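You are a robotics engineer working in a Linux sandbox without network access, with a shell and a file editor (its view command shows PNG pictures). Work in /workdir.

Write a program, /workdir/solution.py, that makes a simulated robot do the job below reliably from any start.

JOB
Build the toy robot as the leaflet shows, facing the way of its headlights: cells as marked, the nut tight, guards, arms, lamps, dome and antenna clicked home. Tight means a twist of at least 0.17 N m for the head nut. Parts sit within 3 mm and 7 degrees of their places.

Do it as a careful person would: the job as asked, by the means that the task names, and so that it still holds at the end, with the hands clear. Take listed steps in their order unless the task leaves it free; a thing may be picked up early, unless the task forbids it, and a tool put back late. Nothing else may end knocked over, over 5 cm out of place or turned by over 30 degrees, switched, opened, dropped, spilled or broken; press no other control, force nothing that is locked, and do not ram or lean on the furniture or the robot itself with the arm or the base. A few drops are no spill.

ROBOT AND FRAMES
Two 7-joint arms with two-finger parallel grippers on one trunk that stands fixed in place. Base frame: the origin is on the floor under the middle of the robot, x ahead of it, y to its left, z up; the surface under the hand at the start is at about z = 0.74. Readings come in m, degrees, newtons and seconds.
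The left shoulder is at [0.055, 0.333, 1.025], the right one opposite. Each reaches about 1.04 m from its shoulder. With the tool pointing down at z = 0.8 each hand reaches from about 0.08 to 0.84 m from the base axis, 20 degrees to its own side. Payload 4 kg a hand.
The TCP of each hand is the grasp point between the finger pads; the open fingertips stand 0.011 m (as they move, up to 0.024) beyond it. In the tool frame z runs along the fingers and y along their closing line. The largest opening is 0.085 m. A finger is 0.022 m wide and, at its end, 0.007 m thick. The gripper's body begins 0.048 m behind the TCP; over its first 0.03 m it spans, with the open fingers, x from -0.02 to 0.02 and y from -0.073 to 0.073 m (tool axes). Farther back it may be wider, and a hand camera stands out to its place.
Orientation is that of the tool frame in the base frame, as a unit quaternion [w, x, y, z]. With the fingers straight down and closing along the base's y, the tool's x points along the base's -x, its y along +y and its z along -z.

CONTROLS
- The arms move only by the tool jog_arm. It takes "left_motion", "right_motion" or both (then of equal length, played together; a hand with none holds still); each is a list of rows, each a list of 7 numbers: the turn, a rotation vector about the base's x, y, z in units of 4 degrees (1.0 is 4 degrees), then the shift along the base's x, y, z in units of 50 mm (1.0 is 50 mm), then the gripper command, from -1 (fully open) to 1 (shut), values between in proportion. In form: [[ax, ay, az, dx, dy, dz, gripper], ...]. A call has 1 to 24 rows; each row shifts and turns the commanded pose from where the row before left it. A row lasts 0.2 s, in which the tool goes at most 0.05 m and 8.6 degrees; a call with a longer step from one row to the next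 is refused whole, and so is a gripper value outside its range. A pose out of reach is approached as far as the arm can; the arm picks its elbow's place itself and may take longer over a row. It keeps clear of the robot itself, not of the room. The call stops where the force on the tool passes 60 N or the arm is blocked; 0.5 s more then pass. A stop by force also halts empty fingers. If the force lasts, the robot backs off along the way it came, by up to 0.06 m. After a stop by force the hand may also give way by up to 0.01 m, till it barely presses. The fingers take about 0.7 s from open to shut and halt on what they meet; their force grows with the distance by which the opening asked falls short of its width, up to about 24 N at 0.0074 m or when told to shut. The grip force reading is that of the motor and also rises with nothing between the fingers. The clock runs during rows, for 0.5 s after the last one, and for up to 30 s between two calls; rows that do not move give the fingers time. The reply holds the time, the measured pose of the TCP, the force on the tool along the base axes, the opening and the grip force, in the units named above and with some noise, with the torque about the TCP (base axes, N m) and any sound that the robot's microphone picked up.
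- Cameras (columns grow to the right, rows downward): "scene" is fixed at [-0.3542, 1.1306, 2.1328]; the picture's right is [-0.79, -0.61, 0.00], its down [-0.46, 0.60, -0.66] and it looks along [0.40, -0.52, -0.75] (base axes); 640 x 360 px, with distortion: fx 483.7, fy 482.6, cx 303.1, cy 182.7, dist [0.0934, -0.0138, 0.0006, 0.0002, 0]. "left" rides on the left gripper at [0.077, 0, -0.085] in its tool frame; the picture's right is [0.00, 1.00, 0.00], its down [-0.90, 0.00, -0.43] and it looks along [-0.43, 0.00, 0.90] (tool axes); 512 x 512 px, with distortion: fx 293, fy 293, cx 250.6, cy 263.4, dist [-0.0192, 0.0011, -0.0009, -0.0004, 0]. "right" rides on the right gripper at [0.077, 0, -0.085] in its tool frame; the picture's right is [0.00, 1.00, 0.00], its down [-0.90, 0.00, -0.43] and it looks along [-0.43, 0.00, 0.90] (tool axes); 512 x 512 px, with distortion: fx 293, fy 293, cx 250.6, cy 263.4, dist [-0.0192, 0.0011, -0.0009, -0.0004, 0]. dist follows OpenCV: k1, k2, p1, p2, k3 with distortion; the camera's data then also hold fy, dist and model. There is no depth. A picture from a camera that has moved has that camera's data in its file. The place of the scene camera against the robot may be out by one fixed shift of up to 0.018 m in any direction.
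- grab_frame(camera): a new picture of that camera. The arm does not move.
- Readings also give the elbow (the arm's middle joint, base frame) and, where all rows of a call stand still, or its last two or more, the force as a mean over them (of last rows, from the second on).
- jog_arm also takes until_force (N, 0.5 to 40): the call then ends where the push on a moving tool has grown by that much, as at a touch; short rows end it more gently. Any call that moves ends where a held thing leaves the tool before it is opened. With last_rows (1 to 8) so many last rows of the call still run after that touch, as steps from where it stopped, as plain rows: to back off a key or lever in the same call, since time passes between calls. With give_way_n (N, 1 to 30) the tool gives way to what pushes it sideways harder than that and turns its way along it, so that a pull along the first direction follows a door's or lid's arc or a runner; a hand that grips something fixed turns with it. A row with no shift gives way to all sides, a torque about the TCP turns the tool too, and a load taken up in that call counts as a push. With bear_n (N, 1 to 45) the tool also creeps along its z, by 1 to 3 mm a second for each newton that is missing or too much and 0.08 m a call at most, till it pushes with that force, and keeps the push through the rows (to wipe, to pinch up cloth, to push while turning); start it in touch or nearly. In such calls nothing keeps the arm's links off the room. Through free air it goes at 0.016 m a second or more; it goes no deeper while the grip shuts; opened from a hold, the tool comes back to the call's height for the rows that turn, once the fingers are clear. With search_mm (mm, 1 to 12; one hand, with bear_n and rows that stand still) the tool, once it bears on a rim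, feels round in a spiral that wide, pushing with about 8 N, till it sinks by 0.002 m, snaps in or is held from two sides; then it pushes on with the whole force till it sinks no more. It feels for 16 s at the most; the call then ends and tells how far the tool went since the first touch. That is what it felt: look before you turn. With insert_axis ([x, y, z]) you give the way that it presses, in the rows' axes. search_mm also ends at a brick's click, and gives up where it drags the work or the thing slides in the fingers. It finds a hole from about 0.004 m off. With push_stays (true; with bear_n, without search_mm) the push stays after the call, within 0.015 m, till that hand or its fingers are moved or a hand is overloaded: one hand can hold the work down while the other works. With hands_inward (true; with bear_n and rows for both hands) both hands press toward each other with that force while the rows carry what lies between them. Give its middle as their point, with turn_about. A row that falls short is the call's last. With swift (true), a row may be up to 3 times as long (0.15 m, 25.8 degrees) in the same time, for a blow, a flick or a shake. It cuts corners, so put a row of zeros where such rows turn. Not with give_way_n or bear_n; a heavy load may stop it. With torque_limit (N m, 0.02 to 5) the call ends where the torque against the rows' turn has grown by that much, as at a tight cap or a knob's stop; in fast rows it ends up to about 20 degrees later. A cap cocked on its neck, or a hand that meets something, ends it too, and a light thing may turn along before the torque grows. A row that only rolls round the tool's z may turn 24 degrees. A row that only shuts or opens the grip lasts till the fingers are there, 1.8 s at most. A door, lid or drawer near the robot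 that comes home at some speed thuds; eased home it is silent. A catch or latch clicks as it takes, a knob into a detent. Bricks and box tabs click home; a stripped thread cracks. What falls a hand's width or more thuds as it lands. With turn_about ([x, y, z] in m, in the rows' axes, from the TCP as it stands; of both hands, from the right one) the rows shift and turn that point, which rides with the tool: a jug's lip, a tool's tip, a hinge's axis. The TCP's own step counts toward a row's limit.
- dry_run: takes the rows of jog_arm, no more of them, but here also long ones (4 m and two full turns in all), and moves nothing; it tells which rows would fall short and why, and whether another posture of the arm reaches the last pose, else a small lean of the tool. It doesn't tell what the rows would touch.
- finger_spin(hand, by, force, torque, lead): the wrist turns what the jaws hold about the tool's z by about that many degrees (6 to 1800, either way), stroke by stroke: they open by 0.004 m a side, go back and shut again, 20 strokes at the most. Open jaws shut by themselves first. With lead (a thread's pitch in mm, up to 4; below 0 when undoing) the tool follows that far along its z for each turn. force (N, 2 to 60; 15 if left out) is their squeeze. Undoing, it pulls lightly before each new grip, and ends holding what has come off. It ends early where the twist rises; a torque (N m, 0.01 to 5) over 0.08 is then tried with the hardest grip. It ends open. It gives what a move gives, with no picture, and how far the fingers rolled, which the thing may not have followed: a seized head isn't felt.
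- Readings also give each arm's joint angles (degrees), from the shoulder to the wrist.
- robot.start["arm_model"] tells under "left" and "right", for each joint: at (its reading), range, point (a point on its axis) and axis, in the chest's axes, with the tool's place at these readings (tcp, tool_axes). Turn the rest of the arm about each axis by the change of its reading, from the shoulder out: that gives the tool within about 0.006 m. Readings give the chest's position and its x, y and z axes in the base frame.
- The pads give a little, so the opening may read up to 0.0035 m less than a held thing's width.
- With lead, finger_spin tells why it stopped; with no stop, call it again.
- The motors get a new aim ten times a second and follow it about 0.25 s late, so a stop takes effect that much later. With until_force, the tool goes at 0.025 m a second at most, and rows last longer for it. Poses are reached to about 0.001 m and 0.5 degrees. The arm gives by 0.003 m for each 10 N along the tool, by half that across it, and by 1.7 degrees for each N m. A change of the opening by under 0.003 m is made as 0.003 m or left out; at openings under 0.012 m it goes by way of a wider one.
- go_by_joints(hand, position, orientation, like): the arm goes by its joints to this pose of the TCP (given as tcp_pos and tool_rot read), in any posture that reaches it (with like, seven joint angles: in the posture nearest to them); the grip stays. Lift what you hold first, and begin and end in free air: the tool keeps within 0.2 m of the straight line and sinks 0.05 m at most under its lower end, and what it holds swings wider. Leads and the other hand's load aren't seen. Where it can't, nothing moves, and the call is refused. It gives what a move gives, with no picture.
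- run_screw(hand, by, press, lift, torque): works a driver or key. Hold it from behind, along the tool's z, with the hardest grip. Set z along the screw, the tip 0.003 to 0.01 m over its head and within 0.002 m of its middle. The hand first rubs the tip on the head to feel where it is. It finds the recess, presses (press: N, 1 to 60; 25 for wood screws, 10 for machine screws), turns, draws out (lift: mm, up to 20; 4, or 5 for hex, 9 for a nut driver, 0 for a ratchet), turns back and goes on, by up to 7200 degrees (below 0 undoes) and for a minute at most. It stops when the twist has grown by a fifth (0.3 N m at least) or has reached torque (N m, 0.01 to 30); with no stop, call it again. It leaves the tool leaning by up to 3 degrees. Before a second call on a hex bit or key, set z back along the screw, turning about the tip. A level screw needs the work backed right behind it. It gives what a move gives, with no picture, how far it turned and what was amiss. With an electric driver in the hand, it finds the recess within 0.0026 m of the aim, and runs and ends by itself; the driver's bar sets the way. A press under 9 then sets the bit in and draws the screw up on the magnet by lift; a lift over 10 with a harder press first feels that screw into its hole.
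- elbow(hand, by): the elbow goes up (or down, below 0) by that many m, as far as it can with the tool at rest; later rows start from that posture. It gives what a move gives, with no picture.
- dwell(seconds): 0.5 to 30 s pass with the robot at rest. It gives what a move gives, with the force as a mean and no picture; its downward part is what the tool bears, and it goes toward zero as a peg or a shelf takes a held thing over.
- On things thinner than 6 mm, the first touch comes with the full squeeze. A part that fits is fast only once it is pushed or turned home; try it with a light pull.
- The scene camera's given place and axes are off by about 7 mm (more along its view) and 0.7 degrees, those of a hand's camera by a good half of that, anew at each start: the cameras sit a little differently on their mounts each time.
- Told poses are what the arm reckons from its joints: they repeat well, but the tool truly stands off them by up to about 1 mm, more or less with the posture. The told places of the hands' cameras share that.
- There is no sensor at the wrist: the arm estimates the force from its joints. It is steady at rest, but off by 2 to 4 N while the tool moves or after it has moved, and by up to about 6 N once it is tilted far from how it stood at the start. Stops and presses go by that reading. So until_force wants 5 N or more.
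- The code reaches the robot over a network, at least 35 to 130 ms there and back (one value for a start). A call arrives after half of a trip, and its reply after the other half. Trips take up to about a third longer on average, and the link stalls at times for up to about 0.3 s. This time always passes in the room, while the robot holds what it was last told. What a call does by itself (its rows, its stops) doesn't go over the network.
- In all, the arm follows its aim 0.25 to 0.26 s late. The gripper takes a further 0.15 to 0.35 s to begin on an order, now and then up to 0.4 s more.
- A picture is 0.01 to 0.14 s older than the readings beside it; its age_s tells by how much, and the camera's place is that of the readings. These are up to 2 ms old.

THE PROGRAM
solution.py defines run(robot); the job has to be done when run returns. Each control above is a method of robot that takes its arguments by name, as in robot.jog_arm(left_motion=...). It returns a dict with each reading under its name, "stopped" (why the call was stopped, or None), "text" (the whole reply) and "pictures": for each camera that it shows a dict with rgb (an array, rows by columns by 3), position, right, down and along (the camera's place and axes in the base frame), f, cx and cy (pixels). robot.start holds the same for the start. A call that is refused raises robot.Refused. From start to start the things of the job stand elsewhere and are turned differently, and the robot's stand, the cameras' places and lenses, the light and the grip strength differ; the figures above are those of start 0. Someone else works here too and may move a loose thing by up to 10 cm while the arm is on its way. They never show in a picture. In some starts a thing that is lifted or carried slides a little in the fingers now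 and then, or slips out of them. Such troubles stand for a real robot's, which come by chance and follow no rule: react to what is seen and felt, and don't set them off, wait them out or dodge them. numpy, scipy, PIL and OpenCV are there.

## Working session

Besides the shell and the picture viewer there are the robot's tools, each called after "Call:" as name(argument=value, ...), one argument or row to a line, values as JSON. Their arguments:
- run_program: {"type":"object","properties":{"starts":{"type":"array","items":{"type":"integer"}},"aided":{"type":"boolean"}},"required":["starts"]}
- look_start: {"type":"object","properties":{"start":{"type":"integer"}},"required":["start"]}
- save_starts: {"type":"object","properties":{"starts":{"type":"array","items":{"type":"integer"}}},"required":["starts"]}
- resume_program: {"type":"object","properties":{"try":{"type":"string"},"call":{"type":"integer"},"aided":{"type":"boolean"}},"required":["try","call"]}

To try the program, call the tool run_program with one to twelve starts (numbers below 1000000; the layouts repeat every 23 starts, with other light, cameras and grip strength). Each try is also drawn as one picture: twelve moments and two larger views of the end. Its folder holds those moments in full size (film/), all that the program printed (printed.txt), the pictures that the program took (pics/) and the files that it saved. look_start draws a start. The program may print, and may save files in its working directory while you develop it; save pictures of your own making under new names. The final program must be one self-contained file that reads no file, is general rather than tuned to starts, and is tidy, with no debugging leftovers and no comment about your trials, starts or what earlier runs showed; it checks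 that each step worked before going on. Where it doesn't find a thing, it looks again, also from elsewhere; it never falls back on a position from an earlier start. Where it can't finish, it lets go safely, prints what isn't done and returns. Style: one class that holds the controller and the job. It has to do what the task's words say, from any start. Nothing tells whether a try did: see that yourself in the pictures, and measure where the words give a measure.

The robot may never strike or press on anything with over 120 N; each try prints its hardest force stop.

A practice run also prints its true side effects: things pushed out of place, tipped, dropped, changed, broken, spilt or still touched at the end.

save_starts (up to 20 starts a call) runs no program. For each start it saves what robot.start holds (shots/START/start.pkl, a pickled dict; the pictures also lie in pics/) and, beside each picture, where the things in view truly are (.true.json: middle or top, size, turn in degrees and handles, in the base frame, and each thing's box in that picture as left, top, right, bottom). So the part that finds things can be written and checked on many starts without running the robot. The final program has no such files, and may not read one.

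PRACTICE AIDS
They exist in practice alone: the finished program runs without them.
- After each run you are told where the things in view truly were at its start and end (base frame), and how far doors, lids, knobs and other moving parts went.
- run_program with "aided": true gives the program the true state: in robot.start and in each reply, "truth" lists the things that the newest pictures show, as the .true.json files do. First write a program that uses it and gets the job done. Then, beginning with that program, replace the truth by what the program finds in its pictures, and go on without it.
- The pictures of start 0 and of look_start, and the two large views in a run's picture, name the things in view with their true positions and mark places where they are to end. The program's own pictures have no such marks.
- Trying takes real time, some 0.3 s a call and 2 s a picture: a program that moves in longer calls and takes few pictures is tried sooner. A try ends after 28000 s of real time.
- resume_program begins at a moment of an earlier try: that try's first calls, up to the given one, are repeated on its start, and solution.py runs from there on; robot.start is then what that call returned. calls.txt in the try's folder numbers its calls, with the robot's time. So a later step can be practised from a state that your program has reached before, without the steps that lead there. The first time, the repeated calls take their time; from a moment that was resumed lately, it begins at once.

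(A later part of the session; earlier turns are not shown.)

View /workdir/view/a.png

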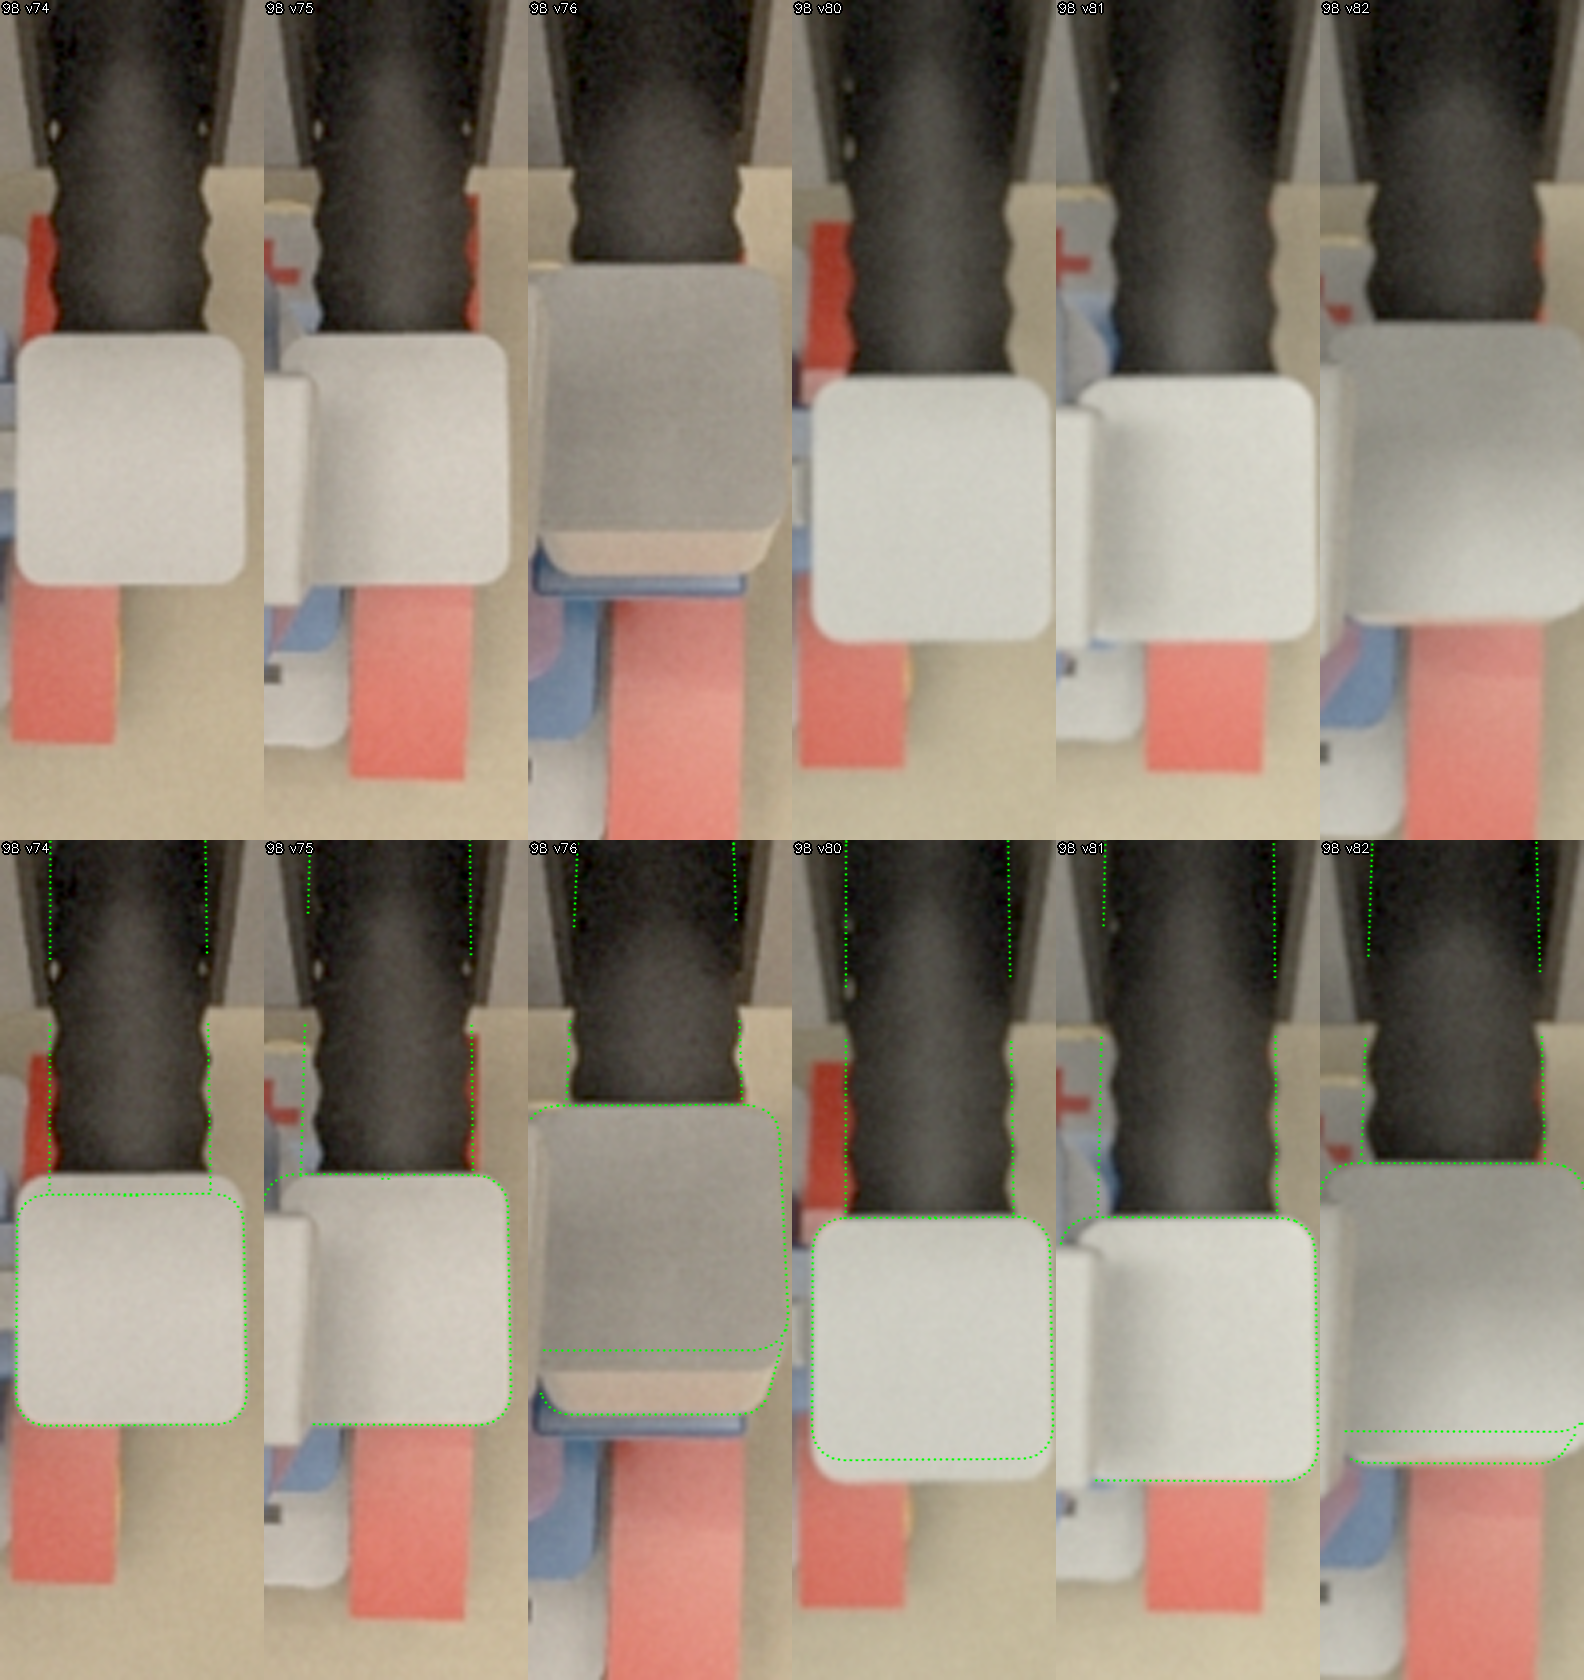

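```bash
cd /workdir; wc -l src/* dev/dbg.py; cat src/j_job.py
```

```text
   116 src/a_head.py
    91 src/b_kin.py
   123 src/c_mesh.py
   182 src/d_shapes.py
   106 src/e_render.py
    96 src/f_colour.py
   149 src/g_fit.py
   318 src/h_find.py
   427 src/i_room.py
   659 src/j_job.py
   150 dev/dbg.py
  2417 total


# ---------------------------------------------------------------- the controller and the job

SURVEY = [("left", (0.45, 0.52), 100), ("right", (0.45, -0.26), -90), ("right", (0.45, -0.02), -90), ("left", (0.45, 0.27), 90)]
SECOND_SURVEY = [("left", (0.36, 0.38), 180), ("left", (0.62, 0.38), -60), ("right", (0.36, -0.12), 180), ("right", (0.62, -0.14), 60)]
PECKS = np.array([(0, 0, 0), (0, 0, 0), (1, 0, 1), (-1, 0, -1), (0, 1, -1), (0, -1, 1), (1, 1, 0), (-1, -1, 0), (1, -1, 0),
                  (-1, 1, 0)]) * (0.9 * MM, 0.9 * MM, 0.015)
PUSHES = (24, 32, 40)
NUT_PITCH, NUT_TORQUE = 1.0, 0.25
TRIES = 12


@functools.lru_cache(8)
def finger_mesh(tenths):
    return mesh(finger_pieces(tenths * 0.1 * MM), 20)


class ToyBuilder:
    """Finds the parts with the hand cameras and fits them in the leaflet's order, checking each one.

    A setback raises RuntimeError; the step is then taken up again from what is seen."""

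    def __init__(self, robot):
        self.robot, self.state, self.setbacks = robot, robot.start, (RuntimeError, ValueError, robot.Refused)
        self.orders = dict.fromkeys(HANDS, -1.0)
        self.mounts = dict.fromkeys(HANDS, MOUNT)
        self.biases = {hand: np.zeros(3) for hand in HANDS}
        self.misreadings = {hand: [] for hand in HANDS}
        self.whites = dict.fromkeys(HANDS, np.full(3, 128.0))
        self.mat, self.leaflet, self.barred = shift(0.48, 0.06, MAT_TOP), [], []
        self.parts = [Record(kind=kind, T=None, last=None, plain=False, shunned=[], views=[], fast=False)
                      for kind in KINDS.values() for _ in range(kind.count)]
        self.toy, self.held, self.clicked = {"base": self.parts[0]}, None, False

    # ------------------------------------------------------------ moving

    def call(self, control, **arguments):
        """Works a control; tells whether it ran to its end."""
        self.state = getattr(self.robot, control)(**arguments)
        self.clicked |= any(sound in self.state["text"].partition("heard:")[2] for sound in ("snap", "click"))
        if self.held and self.width(self.held.hand) < 0.5 * self.held.width:
            part, self.held = self.held, None
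            part.T, part.last = None, (self.tool(part.hand) @ inverse(part.hold))[:3, 3]
            raise RuntimeError("the %s slipped out of the fingers" % part.kind.name)
        stopped = self.state["stopped"]
        if stopped and self.held and control != "dwell":
            self.call("dwell", seconds=0.5)
        return not stopped

    def reading(self, hand):
        w, *xyz = self.state[hand + "_tool_rot"]
        return pose(self.state[hand + "_tcp_pos"], Rotation.from_quat([*xyz, w]).as_matrix())

    def tool(self, hand):
        return shift(self.biases[hand] + np.mean(self.misreadings[hand], axis=0)) @ self.reading(hand)

    def joints(self, hand):
        return np.array(self.state[hand + "_joint angles"], float)

    def width(self, hand):
        return self.state[hand + "_grip_width"]

    def play(self, hand, steps, **options):
        """Plays steps (a shift and a rotation vector each) as rows; tells whether nothing stopped the hand."""
        rows = []
        for step in np.reshape(steps, (-1, 6)):
            count = 1 + int(max(np.linalg.norm(step[:3]) / 0.049, np.degrees(np.linalg.norm(step[3:])) / 8.5))
            rows += [[*np.degrees(step[3:]) / 4 / count, *step[:3] / 0.05 / count, self.orders[hand]]] * count
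        return all(self.call("jog_arm", **{hand + "_motion": rows[k:k + 24]}, **options) for k in range(0, len(rows), 24))

    def jog(self, hand, poses):
        return self.play(hand, list(map(offset, poses, [self.tool(hand), *poses])))

    def glide(self, hand, goal, stride=0.01):
        return self.jog(hand, between(self.tool(hand), goal, stride))

    def creep(self, hand, goal, stride=0.005, force=8):
        """A straight, slow move that ends at a touch."""
        count = 1 + int(max(np.divide(apart(goal, self.tool(hand)), (stride, 4))))
        return self.play(hand, [offset(goal, self.tool(hand)) / count] * count, until_force=force)

    def settle(self, hand, goal):
        """Takes out what the arm is still off its goal."""
        for _ in range(3):
            if np.any(np.greater(apart(goal, self.tool(hand)), (0.3 * MM, 0.3))):
                self.glide(hand, goal, 0.005)

    def push(self, hand, force, wobble=0.0):
        """Bears down on what is under the hand, circling a little if that brings no click."""
        self.play(hand, np.zeros((10, 6)), bear_n=force, insert_axis=[0, 0, -1])
        if wobble and not self.clicked:
            ring = np.r_[np.zeros((1, 2)), circle(wobble, 8), np.zeros((1, 2))]
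            self.play(hand, np.c_[np.diff(ring, axis=0), np.zeros((9, 4))], bear_n=force, insert_axis=[0, 0, -1])

    def order(self, hand, opening):
        self.orders[hand] = float(np.clip(1 - 2 * opening / 0.085, -1, 1))

    def grip(self, hand, opening):
        self.order(hand, opening)
        self.play(hand, np.zeros(6))

    def back_off(self, hand, distance):
        """Draws the open fingers off what is between them, as far as the arm reaches well."""
        ways = [backed_off(self.tool(hand), share * distance) for share in (1, 0.8, 0.6, 0.4)]
        self.glide(hand, ways[np.argmax(np.r_[postures(hand, ways[:-1])[:, 3] > 14, True])], 0.008)

    def raise_elbow(self, hand):
        if abs(swivel(hand, self.joints(hand))) > 12:
            self.call("elbow", hand=hand, by=0.3)

    def travel(self, hand, goal, opening=None):
        """Goes to a pose in free air, round what stands between; tells whether it got there."""
        self.raise_elbow(hand)
        widths = self.width(hand), self.width(hand) if opening is None else opening
        loads = [hand_points(widths[0]), hand_points(*widths), hand_points(widths[1])]
        if self.held and self.held.hand == hand:
            loads = [np.r_[points, moved(inverse(self.held.hold), self.held.kind.shape.cloud[::7])] for points in loads]
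        legs = route(self.room(self.held, parked=False), hand, self.joints(hand), self.tool(hand), goal, loads)
        for k, leg in enumerate(legs or ()):
            if k == 1 and opening is not None:
                self.order(hand, opening)
            if k > 1:
                self.raise_elbow(hand)
            if apart(leg[-1], self.tool(hand))[0] > 0.5 * MM or len(leg) > 1 or k == 1:
                if not self.jog(hand, leg) or apart(leg[-1], self.tool(hand))[0] > 0.02:
                    return False
        return bool(legs) and np.all(np.less(apart(goal, self.tool(hand)), (8 * MM, 5)))

    def park(self, hand):
        for _ in range(2):
            if apart(self.tool(hand), PARKS[hand])[0] > 0.01:
                self.travel(hand, PARKS[hand], 0.085)

    def reach(self, hand, goal, opening=None):
        """Parks the other hand and takes this one to a pose."""
        self.park(OTHER[hand])
        if not self.travel(hand, goal, opening):
            self.barred.append((hand, goal[:2, 3]))
            raise RuntimeError("the %s hand found no way" % hand)

    # ------------------------------------------------------------ seeing

    def bodies(self, *but):
        parts = [part for part in self.parts if part.T is not None and not any(part is other for other in but)]
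        return self.leaflet + [(STANDS, self.mat)] + [(part.kind.shape, part.T) for part in parts]

    def loose(self, kind):
        return [p for p in self.parts if p.kind is kind and not any(p is other for other in self.toy.values())]

    def room(self, *but, parked=True):
        joints = {hand: postures(hand, PARKS[hand]) if parked else self.joints(hand) for hand in HANDS}
        floor = MAT_TOP + (0.27 if self.toy["base"].T is None else 0.06)
        return room_round(self.mat, self.bodies(*but), joints, floor, self.barred)

    def view_of(self, hand, picture):
        matrix = np.array([[picture["f"], 0, picture["cx"]], [0, picture["fy"], picture["cy"]], [0, 0, 1]])
        warp = cv2.initUndistortRectifyMap(matrix, np.array(picture["dist"]), None, matrix, picture["rgb"].shape[1::-1], cv2.CV_32FC1)
        axes = Rotation.from_matrix(np.transpose([picture[k] for k in ("right", "down", "along")])).as_matrix()
        told = pose(picture["position"], axes) @ inverse(MOUNT)
        self.misreadings[hand].append(told[:3, 3] - self.reading(hand)[:3, 3])
        tool = shift(self.biases[hand]) @ told
        view = Record(image=cv2.remap(picture["rgb"], *warp, cv2.INTER_CUBIC, borderMode=cv2.BORDER_REPLICATE),
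                      focal=matrix.diagonal()[:2], centre=matrix[:2, 2], hand=hand, told=told, tool=tool,
                      camera=tool @ self.mounts[hand], fingers=finger_mesh(round(self.width(hand) / MM * 10)),
                      white=self.whites[hand], slack=0.4 * MM, play=np.zeros(7))
        view.tones = colour_index(view, view.image).astype(np.int32)
        return view

    def look(self, hand):
        self.call("dwell", seconds=0.5)
        return self.view_of(hand, self.robot.grab_frame(camera=hand)["pictures"][hand])

    def look_at(self, point, distance, directions, hands=HANDS):
        """A list with a view of the point, along one of the directions if possible; empty if no hand gets there."""
        room = self.room()
        options = [(cost + 0.5 * (apart(self.tool(OTHER[hand]), PARKS[OTHER[hand]])[0] > 0.01), hand, tool)
                   for hand in hands for tool, cost in zip(*viewpoints(room, hand, point, distance, directions))]
        for cost, hand, tool in sorted(options, key=lambda option: option[0])[:4]:
            if np.isfinite(cost):
                self.park(OTHER[hand])
                if self.travel(hand, tool, 0.085):
                    return [self.look(hand)]
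        return []

    def look_round(self, places):
        """Views of the bench from above."""
        views = []
        for hand, (x, y), yaw in places:
            if abs(y - self.tool(OTHER[hand])[1, 3]) < 0.35:
                self.park(OTHER[hand])
            if self.travel(hand, pose((x, y, 1.06), downward(yaw)), None if self.held else 0.085):
                views.append(self.look(hand))
        return views

    def whiten(self, views):
        for hand in HANDS:
            self.whites[hand] = whiteness([view for view in views if view.hand == hand])
        for view in views:
            view.white = self.whites[view.hand]
            view.tones = colour_index(view, view.image).astype(np.int32)

    def survey(self):
        """Calibrates the cameras and finds the mat, the leaflet and all the parts."""
        views = [self.view_of(hand, self.state["pictures"][hand]) for hand in HANDS] + self.look_round(SURVEY)
        self.whiten(views)
        self.mounts, self.biases = calibrate(views, [], (28, 20, 12, 6, 3))
        self.mat = find_mat(views).T
        self.leaflet = list(itertools.product((LEAFLET, LEAFLET_FOOT), [find_leaflet(views, self.mat).T]))
        base = self.toy["base"]
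        if not self.find(base, views, SIDES[:1]) and not self.find(base, views + self.look_round(SECOND_SURVEY), SIDES[:1]):
            raise RuntimeError("the base was not found")
        for hand, yaw, descent in (("left", 60, 72), ("left", 5, 55), ("right", -5, 55), ("right", -60, 72)):
            views += self.look_at(moved(base.T, (0, 0, 0.05)), 0.34, slope(yaw, descent), [hand])
        self.whiten(views)
        mark = Record(shape=base.kind.shape, T=levelled(base.T), prior=certainty((0.02, 0.02, 1e-4), (0.02, 0.02, 5)))
        self.mounts, self.biases = calibrate(views, [mark], (8, 6, 4, 3, 2, 1.5))
        base.T, base.views = mark.T, views
        self.mat = fit(MAT, self.mat, certainty((0.01, 0.01, 1e-4), (0.02, 0.02, 2)), views, self.bodies(), (3, 2)).T
        missing = [part for part in self.parts[1:] if not self.find(part, views, part.kind.common)]
        if missing:
            views = views + self.look_round(SECOND_SURVEY)
        for part in missing:
            self.find(part, views, part.kind.sides)
        base.plain = twin_proof(base.kind, base.T, views, self.bodies(base)) > 2
        self.study(base)

    def find(self, part, views, sides):
        """Searches views for a part; tells whether they show it."""
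        found = search(part.kind, views, self.bodies(part), self.mat, sides)
        part.T, part.plain, part.views = found.T if found.merit > 0.55 else None, found.lead > 1, views
        return part.T is not None

    def recover(self, part):
        """Looks for a lost part: round the place where it was last, all over the bench, then behind the toy."""
        near = lambda point, yaws: sum((self.look_at(np.r_[point[:2], MAT_TOP], 0.33, slope(yaw, 66)) for yaw in yaws), [])
        views, foot = [], self.toy["base"].T[:3, 3]
        for more in (lambda: [] if part.last is None else near(part.last, (-70, 70)), lambda: self.look_round(SURVEY),
                     lambda: self.look_round(SECOND_SURVEY), lambda: near(foot + (0.09, 0, 0), (-110, 110))):
            views = views + more()
            if views and self.find(part, views, part.kind.sides):
                return
        raise RuntimeError("the %s was not found" % part.kind.name)

    def inspect(self, part, view):
        """Refines a loose part's pose with a close view; earlier views count as long as that one bears them out."""
        kind, others = part.kind, self.bodies(part)
        middle = moved(part.T, kind.shape.middle)
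        views = [view] + sorted(part.views, key=lambda old: np.linalg.norm(old.camera[:3, 3] - middle))[:5]
        for old in views[1:]:
            old.slack = 1.5 * MM
        mark_free(views, others, self.mat)
        found = borne = identify(kind, middle, [view], others, self.mat, kind.sides, [part.T])
        if part.views:
            joint = identify(kind, middle, views, others, self.mat, kind.sides, [part.T, found.T])
            rival = judged(kind.shape, joint.T, joint.information, [view], others, (2, 1.5))
            found, borne, views = (joint, rival, views) if lead_of(found, [rival]) < 1.5 else (found, found, [view])
        if borne.merit < 0.5:
            part.T, part.last = None, middle
            raise RuntimeError("the %s is not where it was" % kind.name)
        part.plain = found.lead > 1 or part.plain and len(views) > 1 and difference(kind, found.T, part.T) < 30
        part.T, part.views = nearest_alike(kind, found.T, part.T), views

    def study(self, part):
        """Looks at a loose part from more sides until it is plain which way it lies."""
        shape = part.kind.shape
        axis = part.T[:3, 0 if abs(part.T[2, 2]) > 0.7 else 2]
        for turns in (0, 90, 45) if part.kind.name in TWINS else (90, 0):
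            if not part.plain:
< truncated lines 283-367 >
...f(tool, 0.045))
        self.creep(hand, tool)
        if apart(self.tool(hand), tool)[0] < 2.5 * MM:
            self.settle(hand, tool)
            self.grip(hand, 0)
            if -4 * MM < self.width(hand) - move.width < 3 * MM:
                part.hold, part.hand, part.width, part.fast = move.hold, hand, self.width(hand), False
                self.held, self.clicked = part, False
                return
            self.grip(hand, move.opening)
        self.back_off(hand, 0.055)
        part.views = []
        raise RuntimeError("the fingers missed the %s" % part.kind.name)

    def take(self, part, move):
        """Picks a loose part up as planned."""
        hand, tool = move.hand, move.start @ move.hold
        part.T = move.start
        part.shunned.append((hand, tool))
        self.reach(hand, backed_off(tool, 0.055), move.opening)
        self.inspect(part, self.look(hand))
        if np.any(np.greater(apart(part.T, move.start), (5 * MM, 7))):
            part.shunned.pop()
            raise RuntimeError("the %s lies otherwise than planned" % part.kind.name)
        self.grasp(part, move)
        part.home = part.T
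        self.glide(hand, shift(0.025 * UP) @ self.tool(hand), 0.006)

    def let_go(self):
        part, self.held = self.held, None
        part.T = self.tool(part.hand) @ inverse(part.hold)
        self.grip(part.hand, openings(part.width + 0.3 * MM)[1])
        self.back_off(part.hand, 0.045)

    def set_down(self, goal):
        """Leaves the held part on the mat."""
        part, hand, shape = self.held, self.held.hand, self.held.kind.shape
        self.reach(hand, shift(0.03 * UP) @ goal @ part.hold)
        with contextlib.suppress(RuntimeError):
            self.regard_held(self.look(hand))
        self.settle(hand, shift(0.02 * UP) @ goal @ part.hold)
        self.creep(hand, goal @ part.hold)
        self.let_go()
        upright = aligning(goal[:3, :3] @ side_of(goal)[2, :3], UP) @ goal
        part.T, part.views = standing(shape, upright, np.r_[moved(goal, shape.middle)[:2], MAT_TOP]), []
        self.inspect(part, self.look(hand))

    def put_aside(self):
        """Frees the hand: its part goes back into its stand, or onto a free place of the mat."""
        part, room = self.held, self.room(self.held)
        if part.kind.name in HOMES and part.home[2, 2] > 0.9:
            return self.set_down(part.home)
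        for goals, fines in landings(part.kind, SIDES, free_spot(room), lambda rest: 0.0):
            costs = station_costs(room, goals @ part.hold, part.width, openings(part.width)[1], 0.03)[HANDS.index(part.hand)] + fines
            if np.isfinite(costs.min()):
                return self.set_down(goals[np.argmin(costs)])
        return self.set_down(part.home)

    def best_fitting(self, step, part, room, T):
        """The best move from T to a step's seat; a panel that lies flat goes to the other hand, for an onward move."""
        direct = lambda T, hands: best_move(part, room, T, *seats(step, self.toy[step.parent].T), step.depth + HOVER, True, hands)
        if step.label != "panel" or T[2, 2] > 0.9:
            return direct(T, HANDS)
        moves = [best_move(part, room, T, meetings(taker), np.zeros(2), 0, hands=[OTHER[taker]]) for taker in HANDS]
        for move, taker in zip(moves, HANDS):
            if np.isfinite(move.cost):
                move.onward = direct(move.goal, [taker])
                move.cost = (move.cost + move.onward.cost) / 2
        return min(moves, key=lambda move: move.cost)

    def hand_over(self, move):
        """Passes the held part to the other hand; gives that hand's move."""
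        part, giver, onward = self.held, move.hand, move.onward
        self.reach(giver, move.goal @ aligning(onward.hold[:3, 2], -UP) @ part.hold)
        self.regard_held(self.look(giver))
        if not any(self.travel(onward.hand, part.T @ onward.hold @ shift(-back * UP), 0.025) for back in (0.13, 0.16, 0.19)):
            raise RuntimeError("the hands found no way to meet")
        self.grasp(part, onward)
        self.grip(giver, move.opening)
        self.glide(giver, self.tool(giver) @ shift(-0.12 * UP))
        return onward

    def fetch(self, step):
        """Takes a part for a step, by way of the mat if it can't go on the toy as it lies; gives the move."""
        for _ in range(4):
            plans = []
            for part in self.loose(step.kind):
                if part.T is None:
                    self.recover(part)
                self.study(part)
                plans.append((self.best_fitting(step, part, self.room(part), part.T), part))
            move, part = min(plans, key=lambda plan: plan[0].cost)
            detour, room = Record(cost=np.inf), self.room(part)
            if move.cost > 6.5:
                onward = lambda T: self.best_fitting(step, part, room, T).cost
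                detour = best_stopover(part, room, free_spot(self.room()), side_of(step.seat), move.cost, onward)
            if np.isfinite(detour.cost):
                self.take(part, detour)
                part.shunned = []
                self.set_down(detour.goal)
            elif np.isfinite(move.cost):
                self.take(part, move)
                return self.hand_over(move) if hasattr(move, "onward") else move
            else:
                break
        raise RuntimeError("no hand can fit the %s as it lies" % step.label)

    def over(self, step, height, peck=(0, 0, 0)):
        """The tool pose that has the held part at a height over its seat, a peck (x, y, yaw) aside."""
        parent = self.toy[step.parent].T
        return nudged(parent @ self.held.seat, np.r_[parent[:3, :3] @ (*peck[:2], height), 0, 0, peck[2]]) @ self.held.hold

    def height(self, step):
        """How high the held part is over its seat."""
        return ((self.tool(self.held.hand) - self.over(step, 0)) @ inverse(self.held.hold))[2, 3]

    def aim_at(self, step, move):
        """Notes in which of its alike poses, and from how high, the held part is to go into its seat."""
        part, parent = self.held, self.toy[step.parent].T
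        part.seat, part.planned = nearest_alike(step.kind, step.seat, inverse(parent) @ move.goal), move.hold
        part.drop = step.drops[np.argmin(np.abs(step.drops - (move.goal - parent @ step.seat)[2, 3]))]

    def align(self, step, doubt=False):
        """Measures the held part and the toy in one picture, and makes sure that the hand still has room at the seat."""
        part, view = self.held, self.look(self.held.hand)
        self.regard_held(view, doubt)
        self.track(view, self.toy[step.parent])
        tool = self.over(step, part.drop + 2 * MM)
        if np.any(np.greater(apart(part.hold, part.planned), (3 * MM, 4))):
            if np.isinf(crowding(self.room(part), [(hand_points(part.width), (np.inf,))], tool[None])[0]):
                raise RuntimeError("the %s has shifted too far in the fingers" % part.kind.name)

    def lower(self, step, peck):
        """Lowers the held part till it is in its seat or meets something. An arm swings in the fingers instead of
        pushing back, so its entry is seen, not felt."""
        hand, drop = self.held.hand, self.held.drop
        floor, probe = drop or -1.5 * MM, (3.5 if step.swings else 6) * MM
        entered = max(min(self.height(step) - 2 * MM, step.depth) - probe, floor)
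        for stage, (target, stride, force) in enumerate(((entered, 0.002, 6), (drop + 4 * MM, 0.005, 12), (floor, 0.002, 8))):
            if target < self.height(step) - 0.3 * MM:
                self.creep(hand, self.over(step, target, peck), stride, force)
            if step.swings and stage == 0:
                self.align(step, doubt=True)
            if self.height(step) > target + 1.8 * MM:
                return

    def insert(self, step):
        """Lowers the held part into its seat, feeling round for the way if it meets a rim."""
        hand, height = self.held.hand, step.depth
        self.align(step)
        if step.gate.any():
            self.glide(hand, self.over(step, height + 5 * MM, step.gate))
        for peck in PECKS:
            self.settle(hand, self.over(step, height + 3 * MM))
            self.align(step)
            self.settle(hand, self.over(step, height + 2 * MM, peck))
            self.lower(step, peck)
            if self.height(step) < self.held.drop + step.proud:
                return
            height = self.height(step) if self.height(step) < step.depth - 8 * MM else step.depth
        raise RuntimeError("the %s did not go in" % step.label)

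    def withdraw(self, step):
        """Draws the held part off its seat."""
        rise = step.depth + 5 * MM - self.height(step)
        if rise > 0:
            self.glide(self.held.hand, shift(rise * UP) @ self.tool(self.held.hand), 0.006)
            aside = self.toy[step.parent].T[:3, :3] @ step.gate
            self.glide(self.held.hand, shift(aside + 5 * MM * UP) @ self.tool(self.held.hand))

    def tighten(self):
        """Starts the held nut on its thread and spins it till it is tight."""
        part, hand = self.held, self.held.hand
        strokes = int(np.clip((160 - SIDE[hand] * self.joints(hand)[6]) / 8, 1, 24))
        self.play(hand, [(0, 0, 0, 0, 0, -np.radians(8))] * strokes, bear_n=5, insert_axis=[0, 0, -1], torque_limit=0.15)
        self.held = None
        for _ in range(6):
            self.call("finger_spin", hand=hand, by=720, lead=NUT_PITCH, torque=NUT_TORQUE, force=20)
            part.fast = "torque asked" in str(self.state["stopped"])
            if part.fast or self.width(hand) < 0.8 * part.width:
                break
        self.held = part

    def press(self, step, part):
        """Presses on a part with the shut fingers till it clicks, or has slid home; gives a list with a view of it."""
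        parent, seen, rise = self.toy[step.parent], part.T, step.depth + 6 * MM
        part.T = nearest_alike(step.kind, parent.T @ step.seat, seen)
        plan, part.T = best_press(self.room(), part.T @ shift(step.top * UP)), seen
        if np.isinf(plan.cost):
            return []
        hand, on_parent, self.clicked = plan.hand, inverse(parent.T) @ plan.tool, False
        self.reach(hand, shift((rise + 0.02) * UP) @ plan.tool, 0.0)
        self.track(self.look(hand), parent)
        tool = parent.T @ on_parent
        over = lambda: self.tool(hand)[2, 3] - tool[2, 3]
        done = lambda: self.clicked if step.click else over() < 3 * MM
        self.settle(hand, shift(rise * UP) @ tool)
        self.creep(hand, shift(-2 * MM * UP) @ tool, 0.003)
        for force in PUSHES if step.click else (14,):
            if not done() and over() > -4 * MM:
                self.push(hand, force, 0.7 * MM)
        part.fast = done()
        self.glide(hand, shift(0.04 * UP) @ tool)
        return [self.look(hand)]

    def retake(self, step, part):
        """Takes a part that sits askew off the toy again; gives the move that puts it back."""
        move = self.best_fitting(step, part, self.room(part), part.T)
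        if np.isinf(move.cost):
            raise RuntimeError("no hand can take the %s again" % step.label)
        part.T = move.start
        self.reach(move.hand, backed_off(move.start @ move.hold, 0.055), move.opening)
        self.grasp(part, move)
        del self.toy[step.label]
        if step.label == "nut":
            self.held = None
            self.call("finger_spin", hand=move.hand, by=-1800, lead=-NUT_PITCH, force=25)
            self.grip(move.hand, 0)
            self.held = part
        self.aim_at(step, move)
        self.withdraw(step)
        return move

    def place(self, step, move):
        """Fits the held part and lets go of it; gives a list with a view of it."""
        part, hand = self.held, self.held.hand
        self.aim_at(step, move)
        part.shunned = [*part.shunned, (hand, move.goal @ move.hold)]
        self.reach(hand, self.over(step, step.depth + HOVER + np.linalg.norm(step.gate), 2 * step.gate))
        try:
            self.insert(step)
            for k, force in enumerate(PUSHES[:2] if step.click and not step.swings else ()):
                if not self.clicked:
                    self.push(hand, force, 0.7 * MM * k)
        except RuntimeError:
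            if self.held:
                self.withdraw(step)
            else:
                self.toy[step.label], part.T, part.fast = part, self.toy[step.parent].T @ part.seat, self.clicked and step.click
            raise
        part.fast = self.clicked and step.click
        if step.label == "nut":
            self.tighten()
        self.toy[step.label] = part
        self.let_go()
        return [self.look(hand)]

    def mount(self, step):
        """One go at a step, from whatever the last one left; tells whether its part is now seen to be home."""
        if self.held:
            self.put_aside()
        views = [] if step.label in self.toy else self.place(step, self.fetch(step))
        part = self.toy[step.label]
        seated = self.check(step, part, views)
        for _ in range(2):
            if step.top and not (part.fast if step.click else seated):
                seated = self.check(step, part, self.press(step, part))
        if part.fast if step.click else seated and (part.fast or step.label != "nut"):
            return True
        self.place(step, self.retake(step, part))
        return False

    def persist(self, step):
        """Works at a step till it is done; tells whether it is."""
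        self.barred = []
        for _ in range(TRIES):
            try:
                if self.mount(step):
                    return True
            except self.setbacks as setback:
                print("%s: %s" % (step.label, setback))
        return False

    def clear_away(self):
        """Sets down what is held and takes both hands away from the toy."""
        for _ in range(2):
            if self.held:
                with contextlib.suppress(*self.setbacks):
                    self.put_aside()
        if self.held:
            with contextlib.suppress(*self.setbacks):
                self.creep(self.held.hand, shift(-0.35 * UP) @ self.tool(self.held.hand))
                self.let_go()
        for hand in HANDS * 2:
            self.park(hand)

    def build(self):
        """Does the job; gives the labels of the steps that are not done."""
        remaining = list(STEPS)
        try:
            self.survey()
            for again in (True, False):
                while remaining and self.persist(remaining[0]):
                    del remaining[0]
                if remaining:
                    break
                remaining = self.review() if again else []
        except self.setbacks as setback:
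            print(setback)
        self.clear_away()
        return [step.label for step in remaining]


def run(robot):
    remaining = ToyBuilder(robot).build()
    print("Not done: " + ", ".join(remaining) if remaining else "The toy robot is built.")
```

```bash
cd /workdir; sed -n 280,370p src/j_job.py
```

```text
        if found.merit < 0.7:
            loose = certainty((0.006, 0.006, 0.0007), (0.15, 0.15, 4))
            other = max((judged(whole, levelled(before), loose, [view], others, (10, 6, 3, 2, 1.5), nudged(before, np.r_[xy, 0, 0, 0, yaw]))
                         for xy in circle(4 * MM, 4) for yaw in (-0.04, 0.04)), key=lambda found: found.score)
            found = other if lead_of(other, [found]) > 2 else found
        lost = found.merit < 0.35 and found.seen > 100
        if lost:
            self.glide(view.hand, shift(max(1.12 - view.tool[2, 3], 0) * UP) @ self.tool(view.hand))
            found = search(Record(**{**vars(base.kind), "shape": whole}), self.look_round(SURVEY), others, self.mat, SIDES[:1])
        if not lost or found.merit > 0.5:
            for part in parts:
                part.T = found.T @ inverse(before) @ part.T
        if lost:
            raise RuntimeError("the toy is not where it was")
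        if parent is not base:
            found = fit(parent.kind.shape, parent.T, certainty(0.0005, (0.4, 0.4, 1.5)), [view], self.bodies(parent), (3, 2, 1.5))
            if found.match > 0.3:
                parent.T = found.T

    def regard_held(self, view, doubt=False):
        """Measures how the part sits in the fingers; in doubt, it may have swung."""
        part, view.slack = self.held, 0.05 * MM
        found = in_fingers(part.kind.shape, part.hold, part.width, view, self.bodies(part), doubt)
        part.T = found.T if found.merit > 0.4 else view.tool @ inverse(part.hold)
        part.hold = inverse(part.T) @ view.tool
        if found.merit <= 0.4 and found.seen > 60:
            raise RuntimeError("the %s is not seen in the fingers" % part.kind.name)

    def measure(self, step, views):
        """Where the views show the part of a step, at or over its seat."""
        part = self.toy[step.label]
        seat = nearest_alike(step.kind, self.toy[step.parent].T @ step.seat, part.T)
        return on_seat(step.kind.shape, seat, step.depth, (3 + 1.5 * part.fast) * MM, views, self.bodies(part))

    def check(self, step, part, views):
        """Measures a part that was let go on the toy, with more looks if need be; tells whether it sits in its seat."""
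        seat, found = self.toy[step.parent].T @ step.seat, Record(merit=0)
        for yaw in (None, 50, -50):
            if yaw is not None:
                middle = moved(seat, step.kind.shape.middle)
                inward = (self.toy["base"].T[:3, 3] - middle)[:2]
                views = views + self.look_at(middle, 0.23, slope(yaw + bearing(inward) * (np.linalg.norm(inward) > 0.01), 45))
            if views:
                self.track(views[-1], self.toy[step.parent])
                found = self.measure(step, views)
                if found.merit > 0.6 and found.evidence > 40 and (found.lead > 1 or step.click and found.home):
                    break
        if found.merit < 0.4:
            del self.toy[step.label]
            part.T, part.last = None, seat[:3, 3]
            raise RuntimeError("the %s is not on the toy" % step.label)
        seat = nearest_alike(step.kind, self.toy[step.parent].T @ step.seat, part.T)
        part.T = fit(step.kind.shape, seat, certainty(0.0006, (0.5, 0.5, 2)), views, self.bodies(part), (3, 2, 1.5)).T if found.home else found.T
        return found.home and (found.lead > 1 or part.fast or not step.top)

    def review(self):
        """Looks the toy over; gives the steps whose outer parts are seen to be off their seats."""
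        views, doubtful = [], []
        for yaw in (70, -70):
            for view in self.look_at(moved(self.toy["base"].T, (0, 0, 0.16)), 0.27, slope(yaw, 50)):
                self.track(view, self.toy["base"])
                views.append(view)
        for step in STEPS:
            if step.click or step.parent != "base":
                found = self.measure(step, views)
                if found.evidence > 40 and (found.merit < 0.4 or found.lead > 1.5 and not found.home):
                    doubtful.append(step)
        return doubtful

    # ------------------------------------------------------------ handling

    def grasp(self, part, move):
        """Goes down on a part and shuts the fingers on it."""
        hand, tool = move.hand, part.T @ move.hold
        self.glide(hand, backed_off(tool, 0.045))
        self.creep(hand, tool)
        if apart(self.tool(hand), tool)[0] < 2.5 * MM:
            self.settle(hand, tool)
            self.grip(hand, 0)
            if -4 * MM < self.width(hand) - move.width < 3 * MM:
                part.hold, part.hand, part.width, part.fast = move.hold, hand, self.width(hand), False
                self.held, self.clicked = part, False
                return
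            self.grip(hand, move.opening)
        self.back_off(hand, 0.055)
        part.views = []
        raise RuntimeError("the fingers missed the %s" % part.kind.name)

    def take(self, part, move):
        """Picks a loose part up as planned."""
        hand, tool = move.hand, move.start @ move.hold
```

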